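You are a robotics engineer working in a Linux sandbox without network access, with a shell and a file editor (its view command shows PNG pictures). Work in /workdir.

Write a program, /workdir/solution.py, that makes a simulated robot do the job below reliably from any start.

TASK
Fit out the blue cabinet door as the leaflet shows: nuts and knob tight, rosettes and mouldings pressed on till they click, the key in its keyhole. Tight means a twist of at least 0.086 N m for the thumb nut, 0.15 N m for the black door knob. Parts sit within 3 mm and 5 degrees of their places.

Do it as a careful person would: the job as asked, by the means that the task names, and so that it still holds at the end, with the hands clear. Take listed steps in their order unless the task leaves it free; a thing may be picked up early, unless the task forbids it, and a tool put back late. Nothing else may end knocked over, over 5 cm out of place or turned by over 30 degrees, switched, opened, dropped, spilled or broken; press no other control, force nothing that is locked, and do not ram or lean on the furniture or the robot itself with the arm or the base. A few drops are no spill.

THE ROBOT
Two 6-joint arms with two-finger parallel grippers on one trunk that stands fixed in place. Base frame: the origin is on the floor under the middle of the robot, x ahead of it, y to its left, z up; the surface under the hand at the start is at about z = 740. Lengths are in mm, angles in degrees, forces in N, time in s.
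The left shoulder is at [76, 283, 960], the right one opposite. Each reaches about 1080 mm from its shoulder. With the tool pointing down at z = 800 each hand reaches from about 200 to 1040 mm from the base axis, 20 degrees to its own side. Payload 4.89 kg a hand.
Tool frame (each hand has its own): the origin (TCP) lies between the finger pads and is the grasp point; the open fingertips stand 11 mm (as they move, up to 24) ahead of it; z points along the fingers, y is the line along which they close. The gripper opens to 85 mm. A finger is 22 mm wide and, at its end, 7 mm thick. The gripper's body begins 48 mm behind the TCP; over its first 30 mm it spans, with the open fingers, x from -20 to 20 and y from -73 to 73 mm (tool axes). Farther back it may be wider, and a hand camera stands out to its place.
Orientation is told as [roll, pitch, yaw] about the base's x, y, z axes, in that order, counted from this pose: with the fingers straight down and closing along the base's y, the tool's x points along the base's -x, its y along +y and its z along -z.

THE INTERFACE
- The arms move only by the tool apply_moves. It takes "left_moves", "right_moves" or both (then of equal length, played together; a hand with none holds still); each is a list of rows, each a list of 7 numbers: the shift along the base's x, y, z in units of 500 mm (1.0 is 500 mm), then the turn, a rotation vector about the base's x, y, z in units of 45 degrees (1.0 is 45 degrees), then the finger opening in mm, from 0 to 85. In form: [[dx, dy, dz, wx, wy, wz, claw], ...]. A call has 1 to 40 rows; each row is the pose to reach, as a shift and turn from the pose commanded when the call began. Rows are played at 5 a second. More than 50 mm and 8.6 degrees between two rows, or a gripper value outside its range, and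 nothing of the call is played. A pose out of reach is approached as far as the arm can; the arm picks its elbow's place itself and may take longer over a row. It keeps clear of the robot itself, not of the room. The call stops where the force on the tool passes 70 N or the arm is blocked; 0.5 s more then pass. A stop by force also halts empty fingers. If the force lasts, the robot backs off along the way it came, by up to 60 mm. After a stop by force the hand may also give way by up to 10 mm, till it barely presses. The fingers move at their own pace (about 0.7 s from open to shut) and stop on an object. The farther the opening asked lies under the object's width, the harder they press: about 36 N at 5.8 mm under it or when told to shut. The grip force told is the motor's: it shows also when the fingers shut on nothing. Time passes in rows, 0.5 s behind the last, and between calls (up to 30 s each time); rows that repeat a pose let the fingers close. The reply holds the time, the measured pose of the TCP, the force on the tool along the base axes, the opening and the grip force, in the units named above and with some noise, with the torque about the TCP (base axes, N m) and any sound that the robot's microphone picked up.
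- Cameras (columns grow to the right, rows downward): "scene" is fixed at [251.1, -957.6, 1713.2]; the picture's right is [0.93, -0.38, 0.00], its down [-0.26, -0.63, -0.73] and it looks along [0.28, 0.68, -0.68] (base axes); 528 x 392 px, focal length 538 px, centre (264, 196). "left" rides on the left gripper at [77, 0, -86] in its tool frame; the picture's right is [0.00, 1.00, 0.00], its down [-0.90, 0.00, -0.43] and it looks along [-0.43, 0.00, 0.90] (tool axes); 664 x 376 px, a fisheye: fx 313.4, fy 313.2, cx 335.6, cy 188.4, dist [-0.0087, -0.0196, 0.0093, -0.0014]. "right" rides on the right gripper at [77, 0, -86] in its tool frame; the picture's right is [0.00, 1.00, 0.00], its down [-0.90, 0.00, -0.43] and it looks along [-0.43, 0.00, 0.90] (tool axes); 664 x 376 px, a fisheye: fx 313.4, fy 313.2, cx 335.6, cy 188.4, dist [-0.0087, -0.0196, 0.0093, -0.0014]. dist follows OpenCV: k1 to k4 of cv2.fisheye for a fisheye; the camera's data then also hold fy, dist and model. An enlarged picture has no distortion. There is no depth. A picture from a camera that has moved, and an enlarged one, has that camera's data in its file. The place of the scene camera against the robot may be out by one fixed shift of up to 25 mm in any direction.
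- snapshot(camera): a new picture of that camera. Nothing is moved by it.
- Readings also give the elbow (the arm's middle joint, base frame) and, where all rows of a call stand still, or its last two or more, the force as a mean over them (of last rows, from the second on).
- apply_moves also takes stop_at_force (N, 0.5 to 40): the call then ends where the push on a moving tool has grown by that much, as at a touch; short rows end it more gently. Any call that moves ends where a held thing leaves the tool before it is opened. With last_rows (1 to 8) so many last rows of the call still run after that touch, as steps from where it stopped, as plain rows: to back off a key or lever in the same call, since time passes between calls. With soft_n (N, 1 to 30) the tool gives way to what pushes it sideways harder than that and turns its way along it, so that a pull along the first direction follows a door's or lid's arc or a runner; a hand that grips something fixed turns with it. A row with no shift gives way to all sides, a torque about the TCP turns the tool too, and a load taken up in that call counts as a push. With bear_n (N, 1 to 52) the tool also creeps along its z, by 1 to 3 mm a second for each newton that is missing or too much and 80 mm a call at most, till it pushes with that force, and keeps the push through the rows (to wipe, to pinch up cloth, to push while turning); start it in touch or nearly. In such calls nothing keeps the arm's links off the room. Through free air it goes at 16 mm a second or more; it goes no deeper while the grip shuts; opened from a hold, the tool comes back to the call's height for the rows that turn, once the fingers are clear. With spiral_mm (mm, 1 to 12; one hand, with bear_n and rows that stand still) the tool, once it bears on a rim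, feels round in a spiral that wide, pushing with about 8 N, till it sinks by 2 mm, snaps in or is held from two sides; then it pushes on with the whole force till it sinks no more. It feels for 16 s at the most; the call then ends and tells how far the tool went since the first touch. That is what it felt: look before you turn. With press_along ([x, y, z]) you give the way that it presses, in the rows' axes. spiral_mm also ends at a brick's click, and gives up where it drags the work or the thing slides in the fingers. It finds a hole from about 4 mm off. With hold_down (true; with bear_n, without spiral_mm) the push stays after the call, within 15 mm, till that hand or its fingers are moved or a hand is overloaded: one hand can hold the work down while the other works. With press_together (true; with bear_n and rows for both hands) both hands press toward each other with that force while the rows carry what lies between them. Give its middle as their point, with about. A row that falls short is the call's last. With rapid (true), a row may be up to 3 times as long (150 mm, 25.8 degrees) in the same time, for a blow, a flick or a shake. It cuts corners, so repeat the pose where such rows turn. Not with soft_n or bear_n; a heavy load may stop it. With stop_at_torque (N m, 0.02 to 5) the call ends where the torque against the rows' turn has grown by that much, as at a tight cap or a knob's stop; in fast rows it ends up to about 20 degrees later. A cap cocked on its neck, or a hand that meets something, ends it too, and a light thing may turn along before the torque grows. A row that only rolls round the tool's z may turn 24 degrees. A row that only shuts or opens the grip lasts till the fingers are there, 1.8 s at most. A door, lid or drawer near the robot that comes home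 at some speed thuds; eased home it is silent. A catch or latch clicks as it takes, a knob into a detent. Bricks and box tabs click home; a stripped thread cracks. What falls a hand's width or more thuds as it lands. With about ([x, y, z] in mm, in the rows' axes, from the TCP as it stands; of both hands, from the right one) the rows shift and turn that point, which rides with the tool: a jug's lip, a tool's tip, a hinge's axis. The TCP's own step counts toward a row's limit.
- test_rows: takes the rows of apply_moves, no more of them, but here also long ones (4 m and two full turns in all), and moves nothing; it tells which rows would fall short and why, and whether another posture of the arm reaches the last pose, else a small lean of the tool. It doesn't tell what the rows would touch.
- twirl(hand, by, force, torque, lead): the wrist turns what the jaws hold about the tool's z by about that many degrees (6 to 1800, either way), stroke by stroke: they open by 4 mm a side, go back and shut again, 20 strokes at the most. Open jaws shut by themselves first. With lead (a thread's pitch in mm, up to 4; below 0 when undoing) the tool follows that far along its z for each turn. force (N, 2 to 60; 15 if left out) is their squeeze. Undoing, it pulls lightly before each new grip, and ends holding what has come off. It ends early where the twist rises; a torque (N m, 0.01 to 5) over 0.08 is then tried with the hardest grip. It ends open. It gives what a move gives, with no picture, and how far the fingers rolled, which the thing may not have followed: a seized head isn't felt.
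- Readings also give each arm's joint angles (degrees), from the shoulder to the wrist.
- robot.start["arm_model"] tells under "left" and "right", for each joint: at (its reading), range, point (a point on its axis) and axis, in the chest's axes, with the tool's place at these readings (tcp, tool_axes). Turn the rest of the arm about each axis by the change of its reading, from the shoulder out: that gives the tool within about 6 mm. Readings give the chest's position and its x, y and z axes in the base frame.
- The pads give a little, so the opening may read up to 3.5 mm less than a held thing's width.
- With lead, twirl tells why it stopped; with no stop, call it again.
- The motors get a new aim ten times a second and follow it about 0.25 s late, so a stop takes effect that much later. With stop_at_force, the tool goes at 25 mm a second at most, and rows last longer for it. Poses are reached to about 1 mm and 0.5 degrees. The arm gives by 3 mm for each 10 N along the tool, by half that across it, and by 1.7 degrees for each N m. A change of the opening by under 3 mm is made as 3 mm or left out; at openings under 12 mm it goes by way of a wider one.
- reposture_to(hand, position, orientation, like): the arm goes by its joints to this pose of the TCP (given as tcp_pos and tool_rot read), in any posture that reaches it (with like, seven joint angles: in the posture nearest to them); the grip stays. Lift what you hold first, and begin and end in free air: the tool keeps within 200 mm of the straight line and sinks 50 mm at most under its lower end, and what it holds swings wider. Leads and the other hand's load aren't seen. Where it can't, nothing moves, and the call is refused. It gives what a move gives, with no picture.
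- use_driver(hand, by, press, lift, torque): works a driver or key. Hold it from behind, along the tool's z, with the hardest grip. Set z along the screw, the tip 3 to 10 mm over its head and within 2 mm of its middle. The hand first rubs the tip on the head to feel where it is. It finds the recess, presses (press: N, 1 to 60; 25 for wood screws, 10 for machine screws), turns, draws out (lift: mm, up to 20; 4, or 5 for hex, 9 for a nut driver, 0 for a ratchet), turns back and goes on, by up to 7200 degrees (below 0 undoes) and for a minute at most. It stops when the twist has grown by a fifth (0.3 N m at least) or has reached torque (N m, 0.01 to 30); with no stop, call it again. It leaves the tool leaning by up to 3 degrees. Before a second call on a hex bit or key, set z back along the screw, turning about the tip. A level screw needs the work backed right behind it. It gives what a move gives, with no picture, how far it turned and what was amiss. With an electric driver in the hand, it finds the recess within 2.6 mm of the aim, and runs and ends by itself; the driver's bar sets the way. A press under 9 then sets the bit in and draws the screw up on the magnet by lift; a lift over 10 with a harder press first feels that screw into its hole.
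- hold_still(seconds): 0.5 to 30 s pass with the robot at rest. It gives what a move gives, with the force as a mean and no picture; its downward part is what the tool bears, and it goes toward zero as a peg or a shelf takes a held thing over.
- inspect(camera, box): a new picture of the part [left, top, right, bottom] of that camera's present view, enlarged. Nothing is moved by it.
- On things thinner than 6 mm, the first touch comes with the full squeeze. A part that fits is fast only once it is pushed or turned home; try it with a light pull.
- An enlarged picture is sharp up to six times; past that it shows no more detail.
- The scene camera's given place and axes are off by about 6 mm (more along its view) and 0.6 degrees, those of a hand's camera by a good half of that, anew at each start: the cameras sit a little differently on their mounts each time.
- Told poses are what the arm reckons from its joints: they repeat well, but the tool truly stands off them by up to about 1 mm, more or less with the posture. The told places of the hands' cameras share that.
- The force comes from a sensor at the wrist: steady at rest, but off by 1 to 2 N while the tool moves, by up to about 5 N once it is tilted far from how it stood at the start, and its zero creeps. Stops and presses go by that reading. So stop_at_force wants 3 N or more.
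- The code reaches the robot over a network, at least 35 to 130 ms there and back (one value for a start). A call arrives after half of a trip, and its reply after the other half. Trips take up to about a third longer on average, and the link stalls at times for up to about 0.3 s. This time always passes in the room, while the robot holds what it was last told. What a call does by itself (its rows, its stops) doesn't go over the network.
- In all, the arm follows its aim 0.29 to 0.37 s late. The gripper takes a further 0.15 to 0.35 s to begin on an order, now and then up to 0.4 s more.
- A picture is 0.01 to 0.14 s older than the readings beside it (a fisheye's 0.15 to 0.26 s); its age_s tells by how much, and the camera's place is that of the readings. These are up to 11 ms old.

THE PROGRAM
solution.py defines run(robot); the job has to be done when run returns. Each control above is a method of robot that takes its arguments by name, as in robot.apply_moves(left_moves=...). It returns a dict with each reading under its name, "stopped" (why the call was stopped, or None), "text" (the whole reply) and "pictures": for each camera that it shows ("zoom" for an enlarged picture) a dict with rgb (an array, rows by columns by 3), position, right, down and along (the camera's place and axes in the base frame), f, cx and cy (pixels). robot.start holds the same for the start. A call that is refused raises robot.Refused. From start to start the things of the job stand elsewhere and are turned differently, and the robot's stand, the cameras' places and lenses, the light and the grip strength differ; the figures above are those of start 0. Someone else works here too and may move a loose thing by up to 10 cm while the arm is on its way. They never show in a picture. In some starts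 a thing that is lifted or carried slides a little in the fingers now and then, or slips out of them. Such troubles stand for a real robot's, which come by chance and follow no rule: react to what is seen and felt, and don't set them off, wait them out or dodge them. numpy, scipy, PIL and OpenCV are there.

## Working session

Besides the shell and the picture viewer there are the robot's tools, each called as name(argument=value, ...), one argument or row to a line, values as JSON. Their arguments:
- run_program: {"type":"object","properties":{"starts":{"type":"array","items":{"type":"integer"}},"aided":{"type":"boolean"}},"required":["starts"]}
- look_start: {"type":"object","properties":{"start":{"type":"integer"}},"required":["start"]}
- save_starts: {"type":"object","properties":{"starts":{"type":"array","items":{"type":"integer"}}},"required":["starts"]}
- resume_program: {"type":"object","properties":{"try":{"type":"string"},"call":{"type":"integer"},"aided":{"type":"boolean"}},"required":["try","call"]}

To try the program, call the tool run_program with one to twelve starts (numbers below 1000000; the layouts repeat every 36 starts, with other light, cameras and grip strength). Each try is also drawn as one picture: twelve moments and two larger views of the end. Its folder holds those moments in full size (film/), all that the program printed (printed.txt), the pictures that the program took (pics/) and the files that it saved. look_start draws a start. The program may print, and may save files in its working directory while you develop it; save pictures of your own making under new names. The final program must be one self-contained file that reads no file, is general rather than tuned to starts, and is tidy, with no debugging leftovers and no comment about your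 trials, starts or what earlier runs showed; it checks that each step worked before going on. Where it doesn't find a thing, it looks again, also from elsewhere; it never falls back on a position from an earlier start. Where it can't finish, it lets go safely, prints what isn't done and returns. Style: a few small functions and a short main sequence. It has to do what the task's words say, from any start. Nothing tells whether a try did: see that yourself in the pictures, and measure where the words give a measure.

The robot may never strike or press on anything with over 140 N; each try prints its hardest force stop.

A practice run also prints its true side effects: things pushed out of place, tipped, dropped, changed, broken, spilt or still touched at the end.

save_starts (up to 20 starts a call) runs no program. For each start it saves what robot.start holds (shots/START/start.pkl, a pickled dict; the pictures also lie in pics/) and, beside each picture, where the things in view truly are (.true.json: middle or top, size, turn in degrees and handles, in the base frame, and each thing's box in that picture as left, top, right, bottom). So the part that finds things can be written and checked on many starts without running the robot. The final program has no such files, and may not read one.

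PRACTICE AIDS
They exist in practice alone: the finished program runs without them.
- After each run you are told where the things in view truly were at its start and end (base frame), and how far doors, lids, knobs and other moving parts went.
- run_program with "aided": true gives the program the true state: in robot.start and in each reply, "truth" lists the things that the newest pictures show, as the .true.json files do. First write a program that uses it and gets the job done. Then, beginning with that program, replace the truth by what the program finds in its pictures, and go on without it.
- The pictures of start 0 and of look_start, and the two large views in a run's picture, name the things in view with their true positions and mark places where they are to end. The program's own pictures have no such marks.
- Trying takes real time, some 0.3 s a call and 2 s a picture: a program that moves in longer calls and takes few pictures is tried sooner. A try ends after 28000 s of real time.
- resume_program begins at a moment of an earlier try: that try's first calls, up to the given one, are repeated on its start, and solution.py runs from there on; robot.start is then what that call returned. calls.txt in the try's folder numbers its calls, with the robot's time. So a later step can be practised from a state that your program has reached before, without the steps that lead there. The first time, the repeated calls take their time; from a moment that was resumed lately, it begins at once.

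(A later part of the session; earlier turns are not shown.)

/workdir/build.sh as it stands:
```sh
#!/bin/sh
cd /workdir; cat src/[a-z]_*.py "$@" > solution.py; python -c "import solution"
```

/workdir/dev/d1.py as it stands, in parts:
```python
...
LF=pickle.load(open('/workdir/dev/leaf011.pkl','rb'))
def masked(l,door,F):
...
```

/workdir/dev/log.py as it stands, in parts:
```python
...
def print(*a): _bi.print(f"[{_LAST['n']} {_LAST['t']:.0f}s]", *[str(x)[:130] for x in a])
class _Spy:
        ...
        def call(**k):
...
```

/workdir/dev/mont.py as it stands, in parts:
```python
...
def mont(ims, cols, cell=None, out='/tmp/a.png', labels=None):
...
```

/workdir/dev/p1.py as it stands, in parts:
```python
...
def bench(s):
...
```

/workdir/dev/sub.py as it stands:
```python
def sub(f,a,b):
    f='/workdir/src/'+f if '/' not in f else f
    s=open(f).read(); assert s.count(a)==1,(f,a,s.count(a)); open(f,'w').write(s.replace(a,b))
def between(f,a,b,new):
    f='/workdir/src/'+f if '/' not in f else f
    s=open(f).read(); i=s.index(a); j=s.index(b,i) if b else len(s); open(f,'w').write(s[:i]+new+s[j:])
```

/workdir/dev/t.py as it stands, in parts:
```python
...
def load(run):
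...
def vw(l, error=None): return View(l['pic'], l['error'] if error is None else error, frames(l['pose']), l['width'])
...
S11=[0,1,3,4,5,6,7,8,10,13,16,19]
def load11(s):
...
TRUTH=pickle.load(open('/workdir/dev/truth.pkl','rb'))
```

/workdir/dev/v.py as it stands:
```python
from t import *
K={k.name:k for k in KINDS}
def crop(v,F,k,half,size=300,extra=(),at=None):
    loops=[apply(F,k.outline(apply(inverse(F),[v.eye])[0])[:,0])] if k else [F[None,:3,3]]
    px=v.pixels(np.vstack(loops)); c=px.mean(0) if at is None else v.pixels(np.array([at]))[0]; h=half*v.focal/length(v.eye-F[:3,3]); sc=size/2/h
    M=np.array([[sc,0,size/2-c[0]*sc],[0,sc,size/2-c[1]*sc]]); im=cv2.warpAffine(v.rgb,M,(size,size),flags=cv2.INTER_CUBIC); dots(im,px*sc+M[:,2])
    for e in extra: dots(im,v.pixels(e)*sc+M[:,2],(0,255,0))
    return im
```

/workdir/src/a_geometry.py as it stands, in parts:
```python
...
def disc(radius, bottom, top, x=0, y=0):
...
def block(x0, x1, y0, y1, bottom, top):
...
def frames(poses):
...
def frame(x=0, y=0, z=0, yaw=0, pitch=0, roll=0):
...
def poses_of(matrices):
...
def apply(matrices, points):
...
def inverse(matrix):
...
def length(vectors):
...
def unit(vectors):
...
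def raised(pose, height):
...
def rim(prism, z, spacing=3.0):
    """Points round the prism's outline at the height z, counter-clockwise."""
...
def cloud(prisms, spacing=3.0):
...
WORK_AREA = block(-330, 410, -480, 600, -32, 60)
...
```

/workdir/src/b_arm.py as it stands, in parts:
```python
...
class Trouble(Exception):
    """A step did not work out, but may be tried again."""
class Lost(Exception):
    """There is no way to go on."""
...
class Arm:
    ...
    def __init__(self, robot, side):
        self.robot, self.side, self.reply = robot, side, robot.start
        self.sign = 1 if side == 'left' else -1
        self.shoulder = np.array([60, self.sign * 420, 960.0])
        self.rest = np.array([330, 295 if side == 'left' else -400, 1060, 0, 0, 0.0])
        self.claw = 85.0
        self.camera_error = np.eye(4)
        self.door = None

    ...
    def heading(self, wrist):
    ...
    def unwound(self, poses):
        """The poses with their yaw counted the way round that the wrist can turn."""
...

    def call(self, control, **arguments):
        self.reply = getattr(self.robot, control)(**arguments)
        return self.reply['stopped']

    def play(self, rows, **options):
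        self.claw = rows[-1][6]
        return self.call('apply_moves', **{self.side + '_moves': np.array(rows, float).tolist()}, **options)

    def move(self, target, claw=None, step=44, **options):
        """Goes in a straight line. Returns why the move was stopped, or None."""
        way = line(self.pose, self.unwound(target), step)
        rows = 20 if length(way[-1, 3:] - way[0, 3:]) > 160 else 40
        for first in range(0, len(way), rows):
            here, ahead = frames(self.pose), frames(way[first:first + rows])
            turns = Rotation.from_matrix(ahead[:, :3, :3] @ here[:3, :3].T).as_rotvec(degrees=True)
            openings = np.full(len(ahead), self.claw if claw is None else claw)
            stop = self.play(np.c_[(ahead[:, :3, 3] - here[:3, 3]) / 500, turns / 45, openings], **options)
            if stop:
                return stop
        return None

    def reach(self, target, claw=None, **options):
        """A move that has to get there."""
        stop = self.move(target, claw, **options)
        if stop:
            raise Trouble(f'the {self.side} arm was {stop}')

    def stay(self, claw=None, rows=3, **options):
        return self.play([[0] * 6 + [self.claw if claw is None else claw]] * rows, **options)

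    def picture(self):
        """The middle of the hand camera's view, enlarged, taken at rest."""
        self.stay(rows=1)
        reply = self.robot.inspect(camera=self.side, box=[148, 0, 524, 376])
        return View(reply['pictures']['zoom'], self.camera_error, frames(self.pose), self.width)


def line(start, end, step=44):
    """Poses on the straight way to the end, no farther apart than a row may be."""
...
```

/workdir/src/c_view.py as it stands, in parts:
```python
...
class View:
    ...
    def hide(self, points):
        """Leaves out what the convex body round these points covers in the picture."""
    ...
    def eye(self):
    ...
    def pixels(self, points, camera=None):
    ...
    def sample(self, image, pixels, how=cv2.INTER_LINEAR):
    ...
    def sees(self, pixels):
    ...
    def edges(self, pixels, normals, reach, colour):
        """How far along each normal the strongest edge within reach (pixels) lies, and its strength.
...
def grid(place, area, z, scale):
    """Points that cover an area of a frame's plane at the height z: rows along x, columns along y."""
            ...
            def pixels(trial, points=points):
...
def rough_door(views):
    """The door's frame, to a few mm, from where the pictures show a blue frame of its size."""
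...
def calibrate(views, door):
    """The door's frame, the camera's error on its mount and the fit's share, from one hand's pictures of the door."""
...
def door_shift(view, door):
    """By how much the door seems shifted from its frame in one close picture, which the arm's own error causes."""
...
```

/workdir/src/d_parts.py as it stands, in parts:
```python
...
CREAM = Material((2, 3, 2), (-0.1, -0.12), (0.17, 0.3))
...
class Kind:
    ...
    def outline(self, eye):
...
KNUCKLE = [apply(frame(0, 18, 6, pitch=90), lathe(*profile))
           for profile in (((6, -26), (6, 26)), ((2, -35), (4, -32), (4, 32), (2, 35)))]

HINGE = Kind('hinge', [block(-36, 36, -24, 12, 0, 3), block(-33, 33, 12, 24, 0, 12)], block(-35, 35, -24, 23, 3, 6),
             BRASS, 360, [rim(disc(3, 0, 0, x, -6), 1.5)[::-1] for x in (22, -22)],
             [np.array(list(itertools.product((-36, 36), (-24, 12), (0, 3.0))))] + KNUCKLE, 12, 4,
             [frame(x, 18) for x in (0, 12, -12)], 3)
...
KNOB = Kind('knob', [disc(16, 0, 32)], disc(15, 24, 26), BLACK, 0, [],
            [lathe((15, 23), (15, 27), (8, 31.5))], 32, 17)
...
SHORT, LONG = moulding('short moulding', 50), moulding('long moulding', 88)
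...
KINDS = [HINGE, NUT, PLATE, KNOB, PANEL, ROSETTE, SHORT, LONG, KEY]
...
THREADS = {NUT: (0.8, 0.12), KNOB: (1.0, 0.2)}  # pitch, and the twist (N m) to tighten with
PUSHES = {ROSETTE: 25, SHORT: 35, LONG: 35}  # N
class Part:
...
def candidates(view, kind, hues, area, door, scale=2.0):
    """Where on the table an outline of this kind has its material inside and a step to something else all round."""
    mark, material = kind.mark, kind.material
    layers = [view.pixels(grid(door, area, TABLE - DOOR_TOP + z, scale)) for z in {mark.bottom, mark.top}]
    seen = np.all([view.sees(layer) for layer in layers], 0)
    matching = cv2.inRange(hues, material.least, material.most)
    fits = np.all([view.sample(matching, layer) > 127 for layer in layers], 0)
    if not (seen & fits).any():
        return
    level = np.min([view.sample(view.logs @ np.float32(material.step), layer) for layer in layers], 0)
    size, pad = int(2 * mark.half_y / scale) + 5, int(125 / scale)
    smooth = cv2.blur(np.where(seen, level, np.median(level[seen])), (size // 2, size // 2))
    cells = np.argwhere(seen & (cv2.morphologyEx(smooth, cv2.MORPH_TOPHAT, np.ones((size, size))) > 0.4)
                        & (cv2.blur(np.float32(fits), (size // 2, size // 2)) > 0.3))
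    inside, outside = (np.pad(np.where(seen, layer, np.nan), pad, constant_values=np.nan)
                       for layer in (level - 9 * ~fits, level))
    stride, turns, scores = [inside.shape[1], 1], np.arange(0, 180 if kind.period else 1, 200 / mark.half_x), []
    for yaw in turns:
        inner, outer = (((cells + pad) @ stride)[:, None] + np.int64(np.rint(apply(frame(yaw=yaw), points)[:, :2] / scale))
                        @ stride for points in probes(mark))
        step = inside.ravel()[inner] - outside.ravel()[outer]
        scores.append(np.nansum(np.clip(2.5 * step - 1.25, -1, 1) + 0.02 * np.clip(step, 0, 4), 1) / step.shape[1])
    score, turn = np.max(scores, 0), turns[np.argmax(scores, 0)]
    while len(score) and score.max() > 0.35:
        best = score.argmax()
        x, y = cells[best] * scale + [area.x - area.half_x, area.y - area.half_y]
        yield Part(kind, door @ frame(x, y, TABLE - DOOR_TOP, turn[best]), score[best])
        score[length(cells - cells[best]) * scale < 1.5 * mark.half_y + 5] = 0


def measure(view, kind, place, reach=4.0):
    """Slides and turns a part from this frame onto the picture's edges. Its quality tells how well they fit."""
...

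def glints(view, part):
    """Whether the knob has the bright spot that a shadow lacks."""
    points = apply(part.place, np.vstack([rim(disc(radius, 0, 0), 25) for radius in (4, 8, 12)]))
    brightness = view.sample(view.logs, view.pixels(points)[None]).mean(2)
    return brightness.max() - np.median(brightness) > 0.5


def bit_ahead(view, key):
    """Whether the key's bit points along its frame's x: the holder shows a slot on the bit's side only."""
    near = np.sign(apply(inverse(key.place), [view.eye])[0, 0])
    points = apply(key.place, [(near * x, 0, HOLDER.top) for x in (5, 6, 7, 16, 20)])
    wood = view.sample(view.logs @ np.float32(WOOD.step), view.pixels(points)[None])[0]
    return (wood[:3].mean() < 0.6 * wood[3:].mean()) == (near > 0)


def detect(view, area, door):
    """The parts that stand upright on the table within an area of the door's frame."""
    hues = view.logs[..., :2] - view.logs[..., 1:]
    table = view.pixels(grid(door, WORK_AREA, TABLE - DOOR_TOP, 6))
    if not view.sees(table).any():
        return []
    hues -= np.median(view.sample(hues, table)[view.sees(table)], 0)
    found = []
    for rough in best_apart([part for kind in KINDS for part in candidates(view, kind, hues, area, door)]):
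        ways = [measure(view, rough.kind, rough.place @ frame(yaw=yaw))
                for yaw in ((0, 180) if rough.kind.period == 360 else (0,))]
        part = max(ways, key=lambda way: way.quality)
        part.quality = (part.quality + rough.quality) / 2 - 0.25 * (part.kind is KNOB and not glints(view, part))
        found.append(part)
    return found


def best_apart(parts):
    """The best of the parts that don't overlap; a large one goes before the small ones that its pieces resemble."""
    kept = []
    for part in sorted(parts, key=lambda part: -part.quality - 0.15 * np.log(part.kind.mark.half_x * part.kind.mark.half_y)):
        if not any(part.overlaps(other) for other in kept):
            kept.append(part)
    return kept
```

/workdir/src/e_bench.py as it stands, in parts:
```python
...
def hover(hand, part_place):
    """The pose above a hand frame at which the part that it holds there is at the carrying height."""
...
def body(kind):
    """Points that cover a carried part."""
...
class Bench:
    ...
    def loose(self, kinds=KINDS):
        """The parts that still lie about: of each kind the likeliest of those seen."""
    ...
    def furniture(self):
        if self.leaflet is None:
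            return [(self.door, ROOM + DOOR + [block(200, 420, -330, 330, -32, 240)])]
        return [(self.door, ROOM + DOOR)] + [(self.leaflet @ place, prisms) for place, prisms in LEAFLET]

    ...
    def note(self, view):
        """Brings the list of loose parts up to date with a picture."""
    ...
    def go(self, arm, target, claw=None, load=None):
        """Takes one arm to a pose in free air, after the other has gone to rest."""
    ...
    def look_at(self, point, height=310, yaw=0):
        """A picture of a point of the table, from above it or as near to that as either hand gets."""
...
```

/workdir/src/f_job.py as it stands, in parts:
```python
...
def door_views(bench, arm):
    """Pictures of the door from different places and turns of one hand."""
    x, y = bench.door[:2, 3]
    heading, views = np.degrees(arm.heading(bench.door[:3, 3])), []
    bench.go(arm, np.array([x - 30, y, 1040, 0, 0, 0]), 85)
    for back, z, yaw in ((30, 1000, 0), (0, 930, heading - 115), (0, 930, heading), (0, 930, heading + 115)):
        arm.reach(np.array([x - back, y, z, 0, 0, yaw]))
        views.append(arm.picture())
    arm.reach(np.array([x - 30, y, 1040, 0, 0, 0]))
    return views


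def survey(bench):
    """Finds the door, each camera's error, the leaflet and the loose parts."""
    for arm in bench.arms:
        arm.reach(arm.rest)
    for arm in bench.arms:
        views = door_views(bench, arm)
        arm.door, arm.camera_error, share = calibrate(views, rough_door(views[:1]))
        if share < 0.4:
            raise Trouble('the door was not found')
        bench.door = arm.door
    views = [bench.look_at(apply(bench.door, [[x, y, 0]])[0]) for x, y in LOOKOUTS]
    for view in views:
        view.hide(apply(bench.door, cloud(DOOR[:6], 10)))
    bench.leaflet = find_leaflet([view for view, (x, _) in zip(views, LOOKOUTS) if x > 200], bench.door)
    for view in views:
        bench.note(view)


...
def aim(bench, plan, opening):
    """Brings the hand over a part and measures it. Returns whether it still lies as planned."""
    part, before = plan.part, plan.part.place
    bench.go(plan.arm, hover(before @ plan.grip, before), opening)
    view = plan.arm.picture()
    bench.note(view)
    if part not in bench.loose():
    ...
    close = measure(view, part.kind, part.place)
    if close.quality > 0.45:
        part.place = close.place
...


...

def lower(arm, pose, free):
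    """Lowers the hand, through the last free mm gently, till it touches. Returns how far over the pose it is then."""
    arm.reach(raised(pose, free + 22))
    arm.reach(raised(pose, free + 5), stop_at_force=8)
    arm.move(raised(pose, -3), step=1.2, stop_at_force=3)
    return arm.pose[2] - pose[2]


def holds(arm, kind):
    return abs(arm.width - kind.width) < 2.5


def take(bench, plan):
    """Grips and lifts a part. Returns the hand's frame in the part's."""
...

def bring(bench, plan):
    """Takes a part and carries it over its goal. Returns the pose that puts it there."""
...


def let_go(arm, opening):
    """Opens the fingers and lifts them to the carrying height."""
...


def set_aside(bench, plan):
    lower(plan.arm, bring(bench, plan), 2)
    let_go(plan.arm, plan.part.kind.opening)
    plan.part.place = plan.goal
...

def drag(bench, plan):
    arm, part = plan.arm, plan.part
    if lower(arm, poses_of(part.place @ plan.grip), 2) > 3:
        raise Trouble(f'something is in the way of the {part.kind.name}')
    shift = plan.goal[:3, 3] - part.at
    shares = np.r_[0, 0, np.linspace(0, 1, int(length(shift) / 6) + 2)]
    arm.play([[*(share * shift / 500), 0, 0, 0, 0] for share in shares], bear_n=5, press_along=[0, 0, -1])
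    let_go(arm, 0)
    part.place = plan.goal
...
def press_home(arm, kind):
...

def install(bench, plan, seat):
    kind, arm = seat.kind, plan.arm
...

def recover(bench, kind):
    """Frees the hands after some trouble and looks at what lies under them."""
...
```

View /tmp/a.png

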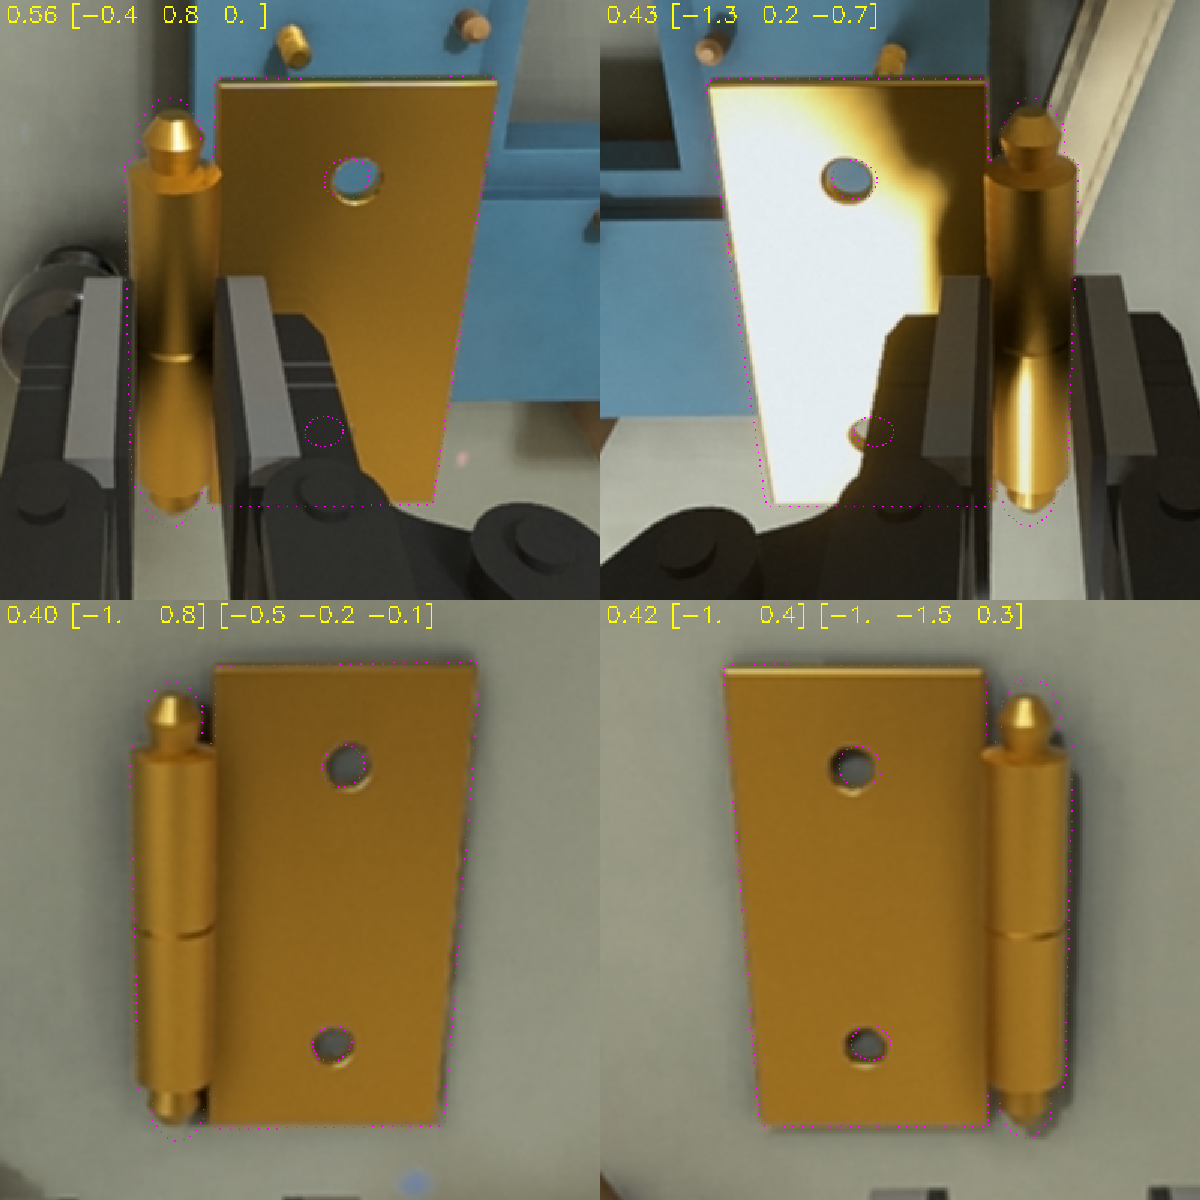

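```bash
cd /workdir/dev && cat > res.py <<'E'
def residuals(v,k,F,reach=1.5,colour='m'):
    S=k.outline(apply(inverse(F),[v.eye])[0]); P=apply(F,S[:,0]); at=v.pixels(P); n=unit(v.pixels(apply(F,S[:,1]))-at)[:,::-1]*[-1,1]
    zoom=v.focal/((P-v.eye)@v.camera[:3,2]); o,st=v.edges(at,n,reach*zoom,k.material.step if colour=='m' else None)
    return S[:,0],o/zoom,st
def hinge_groups(v,F):
    P,o,st=residuals(v,HINGE,F); x,y,z=P.T; near=np.sign(apply(inverse(F),[v.eye])[0,0]); hx=np.abs(x)-22; hy=y+6; hole=np.hypot(hx,hy)<3.5; hx=hx*np.sign(x)*near
    G={'leaf out':(y<-23.9)&(abs(x)<34),'near end':(x*near>35.9)&(y<10),'far end':(x*near<-35.9)&(y<10),'leaf in':(abs(y-12)<.01)&(abs(x)>28)&(abs(x)<35.5),'kn out':(y>23)&(abs(x)<24),'hole+y':hole&(hy>2),'hole-y':hole&(hy<-2),'hole near':hole&(hx>2),'hole far':hole&(hx<-2)}
    return {n:(np.median(o[m&(st>.3)]) if (m&(st>.3)).any() else np.nan) for n,m in G.items()}
E
cat > a4.py <<'E'
from v import *
exec(open('res.py').read())
L=load('013_start0'); cal={}
for side in ('right','left'):
    ls=[l for l in L if l['side']==side and l['tag'].startswith('survey')]
    d,e,sh=calibrate([vw(l,np.eye(4)) for l in ls[:7]],ls[-1]['door']); cal[side]=d,e
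for i,l in enumerate(L):
    if l['tag']=='fit/install' and abs(l['width']-K[l['plan'][0]].width)<2 and l['plan'][0]=='hinge':
        d,e=cal[l['side']]; k=HINGE
        grip=inverse(l['plan'][3])@frames(l['target']); F=frames(l['pose'])@inverse(grip)
        for v,G in ((vw(L[i-1],e),l['plan'][1]),(vw(l,e),F)):
            p=measure(v,k,G); print({n:round(float(x),2) for n,x in hinge_groups(v,p.place).items()})
E
python a4.py; grep -n "" /workdir/runs/006_start0/printed.txt | cut -c1-170 | head -24
```

```text
{'leaf out': -0.94, 'near end': -0.28, 'far end': -0.56, 'leaf in': 0.19, 'kn out': -0.19, 'hole+y': 0.47, 'hole-y': -0.33, 'hole near': 0.28, 'hole far': 0.47}
{'leaf out': -0.09, 'near end': 0.0, 'far end': nan, 'leaf in': -0.28, 'kn out': -0.89, 'hole+y': 1.08, 'hole-y': -0.89, 'hole near': 0.28, 'hole far': 0.61}
{'leaf out': -0.28, 'near end': -0.09, 'far end': -0.09, 'leaf in': -0.09, 'kn out': -0.94, 'hole+y': 1.12, 'hole-y': -0.38, 'hole near': 0.8, 'hole far': 0.37}
{'leaf out': -0.19, 'near end': 0.0, 'far end': nan, 'leaf in': 0.0, 'kn out': -0.47, 'hole+y': 0.89, 'hole-y': -0.42, 'hole near': 0.23, 'hole far': 0.8}
1:down t 8.9 left [594.6 324.3 768.3] [ 0.2 -0.1 55.8] F [ 0.6 -0.9 -0.7] M [0.14 0.09 0.  ] w 30.4 0.1 stop:  []
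2:grip t 11.0 left [594.6 324.3 768.3] [ 0.2 -0.1 56.3] F [ 0.3 -0.3 -0.5] M [0.06 0.06 0.01] w 12.1 36.0 stop:  []
3:0 hinge gripped [216, 126, 455, 365] 2.31 times; it has an f, cx and cy of its own
4:up t 12.3 left [593.5 324.5 849.8] [ 0.2  0.  56.3] F [-0.9  0.2 -1.5] M [-0.02 -0.12 -0.01] w 11.5 36.3 stop:  []
5:1 hinge over [216, 126, 455, 365] 2.31 times; it has an f, cx and cy of its own
6:lowered t 21.2 left [742.9  44.8 810.4] [  0.   -0.1 -90.1] F [-0.3 -0.5 -0.9] M [ 0.09 -0.05  0.  ] w 11.5 35.7 stop: stopped in row 6 (left hand): the force on the to
7:2 hinge on [216, 126, 455, 365] 2.31 times; it has an f, cx and cy of its own
8:spiral t 22.5 left [742.9  45.3 807.2] [  0.   -0.1 -90.1] F [0.  0.7 1. ] M [ 0.03  0.01 -0.01] w 0.0 28.7 stop: stopped in row 4 (left hand): the held thing left the 
9:3 hinge on [216, 126, 455, 365] 2.31 times; it has an f, cx and cy of its own
10: t 25.5 left [742.5  45.3 867. ] [  0.   -0.1 -90.1] F [ 0.   0.  -1.1] M [ 0.01  0.01 -0.02] w 26.0 0.1 stop:  []
11: t 28.9 left [741.5  44.9 864. ] [-0.2 19.9  0. ] F [-0.2 -0.1 -0.7] M [ 0.01  0.02 -0.01] w 85.2 0.1 stop:  []
12:4 hinge set [258, 109, 414, 265] 4.07 times; it has an f, cx and cy of its own
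13:grip t 36.2 left [523.3 283.8 773.5] [ 0.1  0.  -0.4] F [-0.2 -0.1  0. ] M [ 0.   -0.04  0.  ] w 17.7 35.9 stop:  []
14:5 nut gripped [251, 162, 419, 329] 3.57 times; it has an f, cx and cy of its own
15:6 nut over [251, 162, 419, 329] 3.57 times; it has an f, cx and cy of its own
16:lowered t 44.5 left [717.4  66.8 813.5] [ 0.1 -0.1  0.1] F [-0.4  0.5  0.7] M [-0.07 -0.09  0.  ] w 17.7 35.7 stop: stopped in row 7 (left hand): the force on the tool
17:7 nut on [251, 162, 419, 329] 3.57 times; it has an f, cx and cy of its own
18:spiral t 48.1 left [717.2  66.9 813.5] [-0.2 -0.5  0.1] F [ 0.7 -0.4 -0.4] M [-0.03 -0.06  0.01] w 17.7 35.8 stop: stopped in row 5 (left hand): it sank and bears agai
19:8 nut on [251, 162, 419, 329] 3.57 times; it has an f, cx and cy of its own
20:twirl t 111.2 left [716.5  67.  812. ] [   0.4   -0.7 -170.1] F [ 0.5 -0.1 -0.5] M [ 0.02  0.07 -0.01] w 26.4 0.0 stop:  ['fingers rolled: 1070.0', 'strokes: 7']
21:55.81606197357178
22:9 twirl [251, 162, 419, 329] 3.57 times; it has an f, cx and cy of its own
23:twirl t 172.8 left [716.1  66.8 810.2] [  -0.3   -0.8 -170.6] F [ 0.1  0.1 -0.9] M [-0.02  0.01  0.  ] w 26.4 0.0 stop:  ['fingers rolled: 900.0', 'strokes: 6']
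24:58.852004289627075
```

```bash
cd /workdir && python - <<'E'
import sys; sys.path.insert(0,'/workdir/dev')
from sub import *
sub('d_parts.py',"((6, -26), (6, 26)), ((2, -35), (4, -32), (4, 32), (2, 35))","((5.8, -26), (5.8, 26)), ((1.5, -33), (3.5, -30), (3.5, 30), (1.5, 33))")
sub('d_parts.py',"rim(disc(3, 0, 0, x, -6), 1.5)","rim(disc(2.7, 0, 0, x, -6), 1.5)")
sub('d_parts.py',"(-36, 36), (-24, 12), (0, 3.0)","(-35.8, 35.8), (-23.1, 12.6), (0, 3.0)")
E
cat > dev/x2.py <<'E'


def run(robot):
    R, L = Arm(robot, 'right'), Arm(robot, 'left')
    R.move(R.rest)
    cmd = [L.pose]
    def to(T, step=44, hold=0, **o):
        way = line(cmd[0], T, step); here, ahead = frames(cmd[0]), frames(way)
        turns = Rotation.from_matrix(ahead[:, :3, :3] @ here[:3, :3].T).as_rotvec(degrees=True)
        rows = np.c_[(ahead[:, :3, 3] - here[:3, 3]) / 500, turns / 45, np.full(len(way), 30)]
        L.play(np.vstack([rows] + [rows[-1:]] * hold), **o); cmd[0] = T
        return ' '.join(f'{v:5.1f}' for v in L.pose - T)
    for A, B in (((450, 120, 860, 0, 0, 30), (741, 45, 858, 0, 0, 90)), ((600, 330, 860, 0, 0, 55), (741, -125, 858, 0, 0, -90)), ((800, 200, 860, 0, 0, 0), (717, 67, 858, 0, 0, 0)), ((450, 200, 860, 0, 0, 0), (717, 23, 858, 0, 0, 0))):
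        A, B = np.array(A, float), np.array(B, float)
        to(A); o = [to(B), to(B, hold=2), to(raised(B, -20)), to(raised(B, -30), 3, stop_at_force=8), to(raised(B, -34), 1, stop_at_force=8), to(raised(B, -38), 1, stop_at_force=8), to(raised(B, -42), 1)]
        o += [to(raised(B, -42) + [.5, .5, 0, 0, 0, 0], hold=2), to(raised(B, -46) + [.5, .5, 0, 0, 0, 0], 1)]
        print(); [print(x) for x in o]; to(B)
E
./build.sh dev/x2.py
```

```text
(no output)
```

run_program(
  starts=[0],
)

```text
start 0: the program ran to its end; ended at 74 s after 45 calls; force stops 0; side effects: none; picture: runs/014_start0/film.png
truly, at the start (base frame, mm): brass hinge middle [608.0, 315.0, 746.0], turned 56.0 degrees; brass hinge middle [446.0, 130.0, 746.0], turned -147.0 degrees; knob backplate middle [968.0, 230.0, 744.0], turned 52.0 degrees; stencilled panel middle [474.0, -287.0, 749.0], turned 170.0 degrees; cabinet key middle [701.0, 352.0, 777.0], turned -96.0 degrees; thumb nut middle [772.0, 191.0, 750.0], turned 151.0 degrees; thumb nut middle [756.0, 302.0, 750.0], turned -44.0 degrees; thumb nut middle [523.0, 284.0, 750.0], turned -169.0 degrees; thumb nut middle [364.0, 219.0, 750.0], turned -56.0 degrees; black door knob middle [763.0, 97.0, 756.0], turned 164.0 degrees; carved rosette middle [597.0, 5.0, 748.0], turned -68.0 degrees; carved rosette middle [651.0, 481.0, 748.0], turned -147.0 degrees; carved rosette middle [581.0, 167.0, 748.0], turned -111.0 degrees; carved rosette middle [830.0, 204.0, 748.0], turned 30.0 degrees; long moulding middle [780.0, -287.0, 746.0], turned -83.0 degrees; long moulding middle [772.0, -76.0, 746.0], turned -108.0 degrees
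truly, at the end (base frame, mm): brass hinge middle [608.0, 315.0, 746.0], turned 56.0 degrees; brass hinge middle [446.0, 130.0, 746.0], turned -147.0 degrees; knob backplate middle [968.0, 230.0, 744.0], turned 52.0 degrees; stencilled panel middle [474.0, -287.0, 749.0], turned 170.0 degrees; cabinet key middle [701.0, 352.0, 777.0], turned -96.0 degrees; thumb nut middle [772.0, 191.0, 750.0], turned 151.0 degrees; thumb nut middle [756.0, 302.0, 750.0], turned -44.0 degrees; thumb nut middle [523.0, 284.0, 750.0], turned -169.0 degrees; thumb nut middle [364.0, 219.0, 750.0], turned -56.0 degrees; black door knob middle [763.0, 97.0, 756.0], turned 164.0 degrees; carved rosette middle [597.0, 5.0, 748.0], turned -68.0 degrees; carved rosette middle [651.0, 481.0, 748.0], turned -147.0 degrees; carved rosette middle [581.0, 167.0, 748.0], turned -111.0 degrees; carved rosette middle [830.0, 204.0, 748.0], turned 30.0 degrees; long moulding middle [780.0, -287.0, 746.0], turned -83.0 degrees; long moulding middle [772.0, -76.0, 746.0], turned -108.0 degrees

  0.3  -0.7   0.5   0.2  -0.1  -0.1
  0.3  -0.3   0.1   0.0   0.0  -0.2
  0.3  -0.2   0.2   0.0  -0.1  -0.2
  0.4  -0.2   0.2   0.0   0.0  -0.2
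  0.2  -0.2   0.1   0.0  -0.1  -0.2
  0.4  -0.3   0.0   0.0  -0.1  -0.2
  0.3  -0.2  -0.3   0.0   0.0  -0.2
  0.3   0.1  -0.1   0.0   0.0  -0.2
  0.1   0.1  -0.3   0.0   0.0  -0.2

 -0.2  -0.4   0.6  -0.2   0.3   0.1
 -0.3  -0.2   0.4  -0.2   0.2   0.3
 -0.1  -0.3   0.2  -0.2   0.2   0.3
 -0.2  -0.1   0.5  -0.2   0.2   0.3
  0.0  -0.3   0.0  -0.2   0.2   0.3
 -0.2  -0.1   0.0  -0.2   0.2   0.3
 -0.4  -0.3  -0.1  -0.2   0.2   0.3
  0.3  -0.2   0.0  -0.2   0.2   0.3
  0.3  -0.3  -0.2  -0.2   0.2   0.3

 -0.3  -0.4  -0.1  -0.1  -0.1  -0.2
 -0.2  -0.1  -0.1  -0.2  -0.1  -0.2
  0.2  -0.2   0.4  -0.2   0.0  -0.2
  0.3   0.0   0.3  -0.2  -0.1  -0.2
  0.4  -0.2   0.3  -0.2   0.0  -0.2
  0.4   0.0   0.1  -0.2  -0.1  -0.2
  0.4  -0.1   0.0  -0.2   0.0  -0.2
 -0.1  -0.6   0.2  -0.2  -0.1  -0.2
 -0.3  -0.3   0.0  -0.2   0.0  -0.2

  0.3  -0.7  -0.1  -0.1   0.1  -0.2
  0.0  -0.4   0.2  -0.2  -0.1  -0.2
  0.1  -0.4   0.3  -0.2   0.0  -0.2
  0.1  -0.3  -0.1  -0.2  -0.1  -0.2
  0.1  -0.5   0.0  -0.2   0.0  -0.2
  0.0  -0.4  -0.2  -0.2   0.0  -0.2
  0.1  -0.6  -0.2  -0.2  -0.1  -0.2
 -0.1  -0.3  -0.1  -0.2  -0.1  -0.2
 -0.1   0.0   0.1  -0.2  -0.1  -0.2
```

```bash
cd /workdir && python - <<'E'
import sys; sys.path.insert(0,'/workdir/dev')
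from sub import *
between('b_arm.py',"    def call(self","    def picture(self",'''    def call(self, control, **arguments):
        self.reply = getattr(self.robot, control)(**arguments)
        self.aim = self.pose
        return self.reply['stopped']

    def play(self, poses, claw=None, **options):
        """One call through these poses. Returns why it was stopped, or None."""
        self.claw = self.claw if claw is None else claw
        here, ahead = frames(self.aim), frames(poses)
        turns = Rotation.from_matrix(ahead[:, :3, :3] @ here[:3, :3].T).as_rotvec(degrees=True)
        rows = np.c_[(ahead[:, :3, 3] - here[:3, 3]) / 500, turns / 45, np.full(len(ahead), self.claw)]
        stop = self.call('apply_moves', **{self.side + '_moves': rows.tolist()}, **options)
        if not stop and 'bear_n' not in options and length(self.pose - poses[-1]) < 2.5:
            self.aim = 0.6 * poses[-1] + 0.4 * self.pose  # friction makes a single reading differ by chance
        return stop

    def move(self, target, claw=None, step=44, **options):
        """Goes in a straight line. Returns why the move was stopped, or None."""
        way = line(self.aim, self.unwound(target), step)
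        rows = 20 if length(way[-1, 3:] - way[0, 3:]) > 160 else 40
        for first in range(0, len(way), rows):
            stop = self.play(way[first:first + rows], claw, **options)
            if stop:
                return stop
        return None

    def reach(self, target, claw=None, **options):
        """A move that has to get there."""
        stop = self.move(target, claw, **options)
        if stop:
            raise Trouble(f'the {self.side} arm was {stop}')

    def stay(self, claw=None, rows=3, **options):
        return self.play([self.aim] * rows, claw, **options)

''')
sub('b_arm.py',"        self.claw = 85.0\n","        self.aim, self.claw = self.pose, 85.0  # what was last commanded\n")
between('d_parts.py',"    found = []\n    for rough","def best_apart",'''    found = []
    for rough in [part for kind in KINDS for part in candidates(view, kind, hues, area, door)]:
        ways = [measure(view, rough.kind, rough.place @ frame(yaw=yaw))
                for yaw in ((0, 180) if rough.kind is HINGE else (0,))]
        part = max(ways, key=lambda way: way.quality)
        part.quality = (part.quality + rough.quality) / 2 * (1 if unmistakable(view, part) else 0.6)
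        found.append(part)
    return best_apart(found)


''')
between('d_parts.py',"def glints(","def bit_ahead",'''def unmistakable(view, part):
    """Whether a knob has the glint that a shadow lacks, and a moulding shows both ends that tell its length."""
    if part.kind is KNOB:
        points = apply(part.place, np.vstack([rim(disc(radius, 0, 0), 25) for radius in (4, 8, 12)]))
        brightness = view.sample(view.logs, view.pixels(points)[None]).mean(2)
        return brightness.max() - np.median(brightness) > 0.5
    ends = apply(part.place, [(s * (part.kind.mark.half_x + 5), 0, 10) for s in (1, -1)])
    return part.kind not in (SHORT, LONG) or view.sees(view.pixels(ends)[None]).all()


''')
sub('d_parts.py',"""    while len(score) and score.max() > 0.35:
        best = score.argmax()
""","""    for _ in range(8):
        if not len(score) or score.max() < 0.35:
            return
        best = score.argmax()
""")
sub('d_parts.py',"* scale < 1.5 * mark.half_y + 5] = 0","* scale < (7 if kind is KNOB else 1.5 * mark.half_y + 5)] = 0")
between('f_job.py',"    x, y = bench.door[:2, 3]","def survey",'''    heading, views = np.degrees(arm.heading(bench.door[:3, 3])), []
    spots = [(-140, 0, 228, 0), (-30, 110 * arm.sign, 228, 0), (-30, -110 * arm.sign, 228, 0)]
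    for x, y, z, yaw in spots + [(0, 0, 158, heading + turn) for turn in (-115, 0, 115)]:
        bench.go(arm, np.r_[bench.door[:3, 3] + (x, y, z), 0, 0, yaw], 85)
        views.append(arm.picture())
    return views


''')
sub('f_job.py',"rough_door(views[:1])","rough_door(views[:3])")
sub('e_bench.py',"DOOR + [block(200, 420, -330, 330, -32, 240)])]","DOOR + [block(200, 420, -330, 330, -32, 100),\n                                              block(250, 420, -330, 330, -32, 240)])]")
sub('f_job.py',"close.quality > 0.45","close.quality > 0.35")
sub('f_job.py',"""    shares = np.r_[0, 0, np.linspace(0, 1, int(length(shift) / 6) + 2)]
    arm.play([[*(share * shift / 500), 0, 0, 0, 0] for share in shares], bear_n=5, press_along=[0, 0, -1])
""","""    way = [arm.aim] * 3 + list(line(arm.aim, arm.aim + np.r_[shift, 0, 0, 0], 6))
    arm.play(way, bear_n=5, press_along=[0, 0, -1])
""")
sub('f_job.py',"""    shift = plan.goal[:3, 3] - part.at
""","""    shift = plan.goal[:3, 3] - part.at
""")
between('f_job.py',"def lower(","def holds(",'''def lower(arm, pose, free):
    """Lowers the hand, through the last free mm gently, till it touches. Returns how far over the pose it is then."""
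    arm.reach(raised(pose, free + 12), stop_at_force=8)
    arm.reach(raised(pose, free + 3), step=3, stop_at_force=8)
    arm.move(raised(pose, -3), step=1.2, stop_at_force=3)
    return arm.pose[2] - pose[2]


''')
between('f_job.py',"def bring(","def let_go(",'''def bring(bench, plan, height):
    """Takes a part and carries it to a height over its goal. Returns the hand's frame in the part's."""
    kind, arm = plan.part.kind, plan.arm
    grip = take(bench, plan)
    bench.go(arm, hover(plan.goal @ grip, plan.goal), load=apply(inverse(grip), body(kind)))
    arm.reach(raised(poses_of(plan.goal @ grip), height))
    if not holds(arm, kind):
        raise Trouble(f'the {kind.name} slipped out')
    return grip


''')
sub('f_job.py',"    lower(plan.arm, bring(bench, plan), 2)\n","    grip = bring(bench, plan, 30)\n    plan.arm.picture()\n    lower(plan.arm, poses_of(plan.goal @ grip), 2)\n")
sub('f_job.py',"    if lower(arm, poses_of(part.place @ plan.grip), 2) > 3:","    arm.reach(raised(poses_of(part.place @ plan.grip), 45))\n    if lower(arm, poses_of(part.place @ plan.grip), 2) > 3:")
between('f_job.py',"def install(","def recover(",'''def line_up(bench, plan, grip):
    """The pose that seats the held part, from one picture that shows both it and the door."""
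    kind, arm = plan.part.kind, plan.arm
    view, hand = arm.picture(), frames(arm.pose)
    held = measure(view, kind, hand @ inverse(grip), 3)
    if kind is HINGE and held.quality > 0.35:
        grip = inverse(held.place) @ hand
    for part in [held, *bench.fitted]:
        view.hide(apply(part.place, body(part.kind)))
    return poses_of(door_shift(view, arm.door) @ plan.goal @ grip)


def install(bench, plan, seat):
    kind, arm = seat.kind, plan.arm
    grip = bring(bench, plan, seat.entry + 20)
    pose = line_up(bench, plan, grip)
    height = lower(arm, pose, seat.entry)
    print(kind.name[:5], arm.side[0], round(height, 1))
    if kind in PUSHES:
        press_home(arm, kind)
    elif height > seat.rest + 1.5:
        arm.stay(rows=5, bear_n=4 if kind is HINGE else 6, press_along=[0, 0, -1], **({} if kind is HINGE else dict(spiral_mm=4)))
    if kind in THREADS:
        screw_down(arm, kind)
    let_go(arm, kind.opening)
    bench.fitted.append(Part(kind, plan.goal))
    arm.picture()


''')
sub('f_job.py',"    print(kind.name[:5], arm.side[0], round(height, 1))\n","")
E
cat > dev/fast.py <<'E'


def screw_down(arm, kind):
    pass
_search = search
def search(bench, kind, near):
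    for height, yaw in ((300, 0), (220, 60)):
        bench.note(bench.look_at(near, height, yaw))
        if bench.loose([kind]): return
    raise Lost(f'no {kind.name}')
_fit = fit
def fit(bench, seat):
    try:
        _fit(bench, seat)
    except Lost as lost:
        print('LOST', lost); bench.fitted.append(Part(seat.kind, bench.door @ seat.place))
E
./build.sh dev/fast.py dev/log.py; cd dev; rm /tmp/seen*; export OMP_NUM_THREADS=1; time (python p1.py "S11[:6]" > /tmp/o1 2>&1 & python p1.py "S11[6:]" > /tmp/o2 2>&1; wait); cat /tmp/o1 /tmp/o2 | grep -e lowq -e STUCK -e Error
```

```text
0 [619. -40.] 18 lowq [] extra [] MISS []
1 [721. -41.] 18 lowq [] extra [] MISS []
3 [770. -41.] 17 lowq [('key', 0.61)] extra [('short', 0.75), ('knob', 0.47)] MISS ['long moulding']
   7s [EARLY aside thumb n (141, 42, 0) l-15>(-200, 0) 1s] [EARLY aside rosette (8, -11, 0) r0>(-200, -50) 1s] [EARLY aside rosette (-13, 53, 0) r0>(-200, 50) 1s] r-28 [aside hinge (-267, 377, 141) l0>(-200, 125) 1s] r l l [aside thumb n (-143, 465, 0) l-15>(-200, 0) 1s] r [aside thumb n (14, 210, 0) l0>(-200, 0) 1s] r l l r l r r [aside rosette (73, 507, 0) l-28>(-200, 0) 0s] r r [drag short m (314, -273, 119) r-45>(253, -309) 0s] [aside short m (253, -309, 119) r40>(-200, -25) 0s] r r STUCK long moulding [] 0s l
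4 [669. -40.] 18 lowq [] extra [] MISS ['black door knob']
5 [719. -40.] 18 lowq [('knob', 0.6), ('key', 0.57)] extra [('knob', 0.47), ('knob', 0.46)] MISS []
6 [620.  60.] 18 lowq [('key', 0.56)] extra [] MISS []
7 [620. -40.] 18 lowq [('short', 0.51)] extra [] MISS []
8 [769. -40.] 18 lowq [] extra [] MISS []
10 [620.   9.] 18 lowq [] extra [] MISS []
13 [720.  10.] 18 lowq [('long ', 0.44)] extra [('short', 0.74)] MISS ['black door knob', 'long moulding']
   40s [EARLY aside short m (-8, -2, 48) r0>(-200, -75) 1s] EARLY STUCK long moulding (46, -63, 0) l r l l l [aside thumb n (183, 447, 0) l-15>(-200, 0) 1s] r r r r l l l l r r r STUCK long moulding [(46, -63, 0)] 12s l
16 [770.  10.] 18 lowq [] extra [] MISS []
19 [719. -39.] 18 lowq [('short', 0.56), ('key', 0.58)] extra [('short', 0.44), ('knob', 0.45)] MISS []
real	2m3.599s
user	3m21.378s
sys	0m12.045s
```

```bash
cd /workdir && python - <<'E'
import sys; sys.path.insert(0,'/workdir/dev')
from sub import *
between('d_parts.py',"    ends = apply(part.place, [(s *","def bit_ahead",'''    if part.kind is SHORT:
        ends = view.pixels(apply(part.place, [[(s * x, 0, 10) for s in (1, -1)] for x in (45, 55)]))
        inside, outside = view.sample(view.logs, ends) @ CREAM.step
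        return view.sees(ends).all() and (inside - outside).min() > 0.4
    return True


''')
sub('d_parts.py',"and a moulding shows both ends that tell its length","and a short moulding shows both its ends")
E
cd dev; cat > k3.py <<'E'
from v import *
from d1 import masked, LF
ims=[];lab=[]
for s in (4,13):
    L=load11(s); door=L[-1]['door']; F=frame(*[t for t in TRUTH[s] if t['name']=='black door knob'][0]['centre'][:2],740)
    for l in L:
        v=masked(l,door,LF[s])
        if l['tag']=='survey' and vw(l).sees(v.pixels(apply(F,[[0,0,25]]))[None])[0,0]:
            ps=[p for p in detect(v,WORK_AREA,door) if p.kind is KNOB and length(p.at-F[:3,3])<40]
            v.rgb=np.uint8(v.rgb*(0.7+0.3*v.free[...,None]))
            ims.append(crop(v,ps[0].place if ps else F,KNOB,50,260)); lab.append(f"{s} {[round(float(p.quality),2) for p in ps]} {measure(v,KNOB,F).quality:.2f}")
mont(ims,6,labels=lab)
E
python k3.py
```

```text
(no output)
```

View /tmp/a.png

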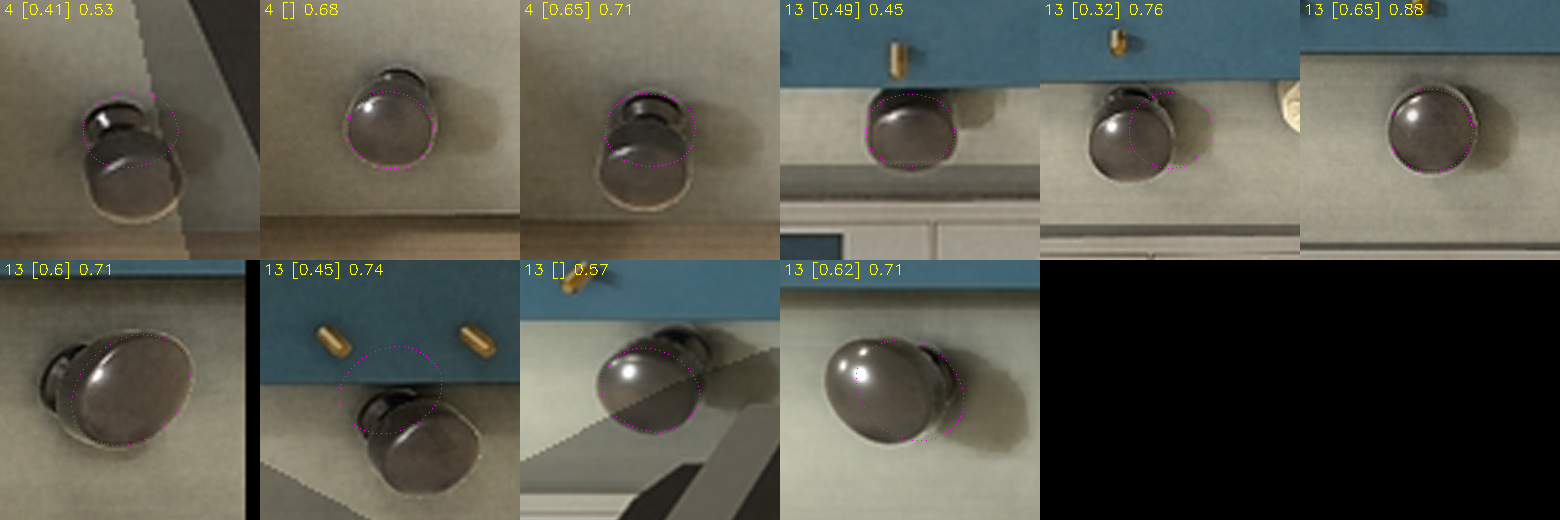

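```bash
cd /workdir/dev; cat > k4.py <<'E'
from v import *
from d1 import masked, LF
for s in S11:
    L=load11(s); door=L[-1]['door']; tk=[t for t in TRUTH[s] if t['name']=='black door knob']
    if not tk: continue
    F=frame(*tk[0]['centre'][:2],740); A=[];S=[]
    for l in L:
        v=masked(l,door,LF[s]); px=v.pixels(apply(F,np.vstack([rim(disc(r,0,0),27) for r in (4,8,11)])))[None]
        if not v.sees(px).all() or length(v.eye-F[:3,3])>520: continue
        f=np.dstack([v.logs[...,:2]-v.logs[...,1:],v.logs.mean(2)]); table=v.pixels(grid(door,WORK_AREA,-32,6)); f-=np.median(v.sample(f,table)[v.sees(table)],0)
        A.append(v.sample(f,px)[0])
        g=v.pixels(grid(F,block(-60,60,-60,60,0,0),0,2)); v.hide(apply(F,cloud([disc(19,0,33)]))); x=v.sample(f,g)[v.sees(g)]; S.append(x[(x[:,2]<-0.35)&(x[:,1]<0.4)])
    A=np.vstack(A);S=np.vstack(S); print(s,'knob',np.percentile(A,[10,50,90],0).T.ravel(),'shadow',np.percentile(S,[10,50,90],0).T.ravel())
E
python k4.py
```

```text
0 knob [ 0.04  0.07  0.09 -0.04  0.02  0.07 -1.   -0.77 -0.66] shadow [ 0.    0.03  0.04  0.01  0.08  0.11 -0.88 -0.52 -0.39]
1 knob [ 0.01  0.07  0.08 -0.08 -0.    0.05 -0.84 -0.75 -0.32] shadow [ 0.03  0.04  0.05  0.09  0.12  0.14 -0.49 -0.44 -0.38]
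3 knob [ 0.04  0.07  0.1  -0.05  0.02  0.09 -0.89 -0.79 -0.64] shadow [ 0.03  0.05  0.06  0.07  0.1   0.11 -0.47 -0.39 -0.36]
4 knob [ 0.05  0.08  0.09 -0.03  0.04  0.07 -0.89 -0.81 -0.73] shadow [ 0.03  0.05  0.07  0.07  0.1   0.14 -0.73 -0.53 -0.41]
5 knob [ 0.02  0.06  0.08 -0.07  0.01  0.05 -0.92 -0.71 -0.24] shadow [-0.01  0.02  0.03  0.    0.08  0.11 -1.18 -0.81 -0.43]
6 knob [ 0.03  0.07  0.1  -0.06  0.03  0.1  -0.81 -0.71 -0.54] shadow [ 0.03  0.05  0.07  0.08  0.11  0.13 -0.52 -0.41 -0.36]
7 knob [ 0.01  0.06  0.08 -0.09 -0.01  0.03 -0.86 -0.75 -0.45] shadow [ 0.04  0.05  0.05  0.07  0.1   0.11 -0.48 -0.4  -0.36]
8 knob [ 0.02  0.06  0.08 -0.08  0.01  0.05 -0.84 -0.76 -0.57] shadow [ 0.03  0.05  0.05  0.07  0.11  0.12 -0.5  -0.41 -0.36]
10 knob [ 0.03  0.07  0.09 -0.08  0.01  0.07 -0.94 -0.76 -0.43] shadow [ 0.02  0.04  0.06  0.06  0.09  0.14 -0.6  -0.45 -0.37]
13 knob [ 0.03  0.07  0.09 -0.05  0.01  0.05 -0.92 -0.74 -0.5 ] shadow [-0.02  0.01  0.04 -0.01  0.05  0.11 -0.85 -0.49 -0.37]
16 knob [ 0.03  0.08  0.1  -0.04  0.05  0.1  -0.92 -0.79 -0.64] shadow [ 0.02  0.04  0.06  0.07  0.11  0.14 -0.69 -0.48 -0.37]
19 knob [ 0.03  0.07  0.08 -0.07  0.01  0.04 -0.83 -0.76 -0.65] shadow [ 0.02  0.04  0.06  0.07  0.09  0.12 -0.57 -0.44 -0.39]
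```

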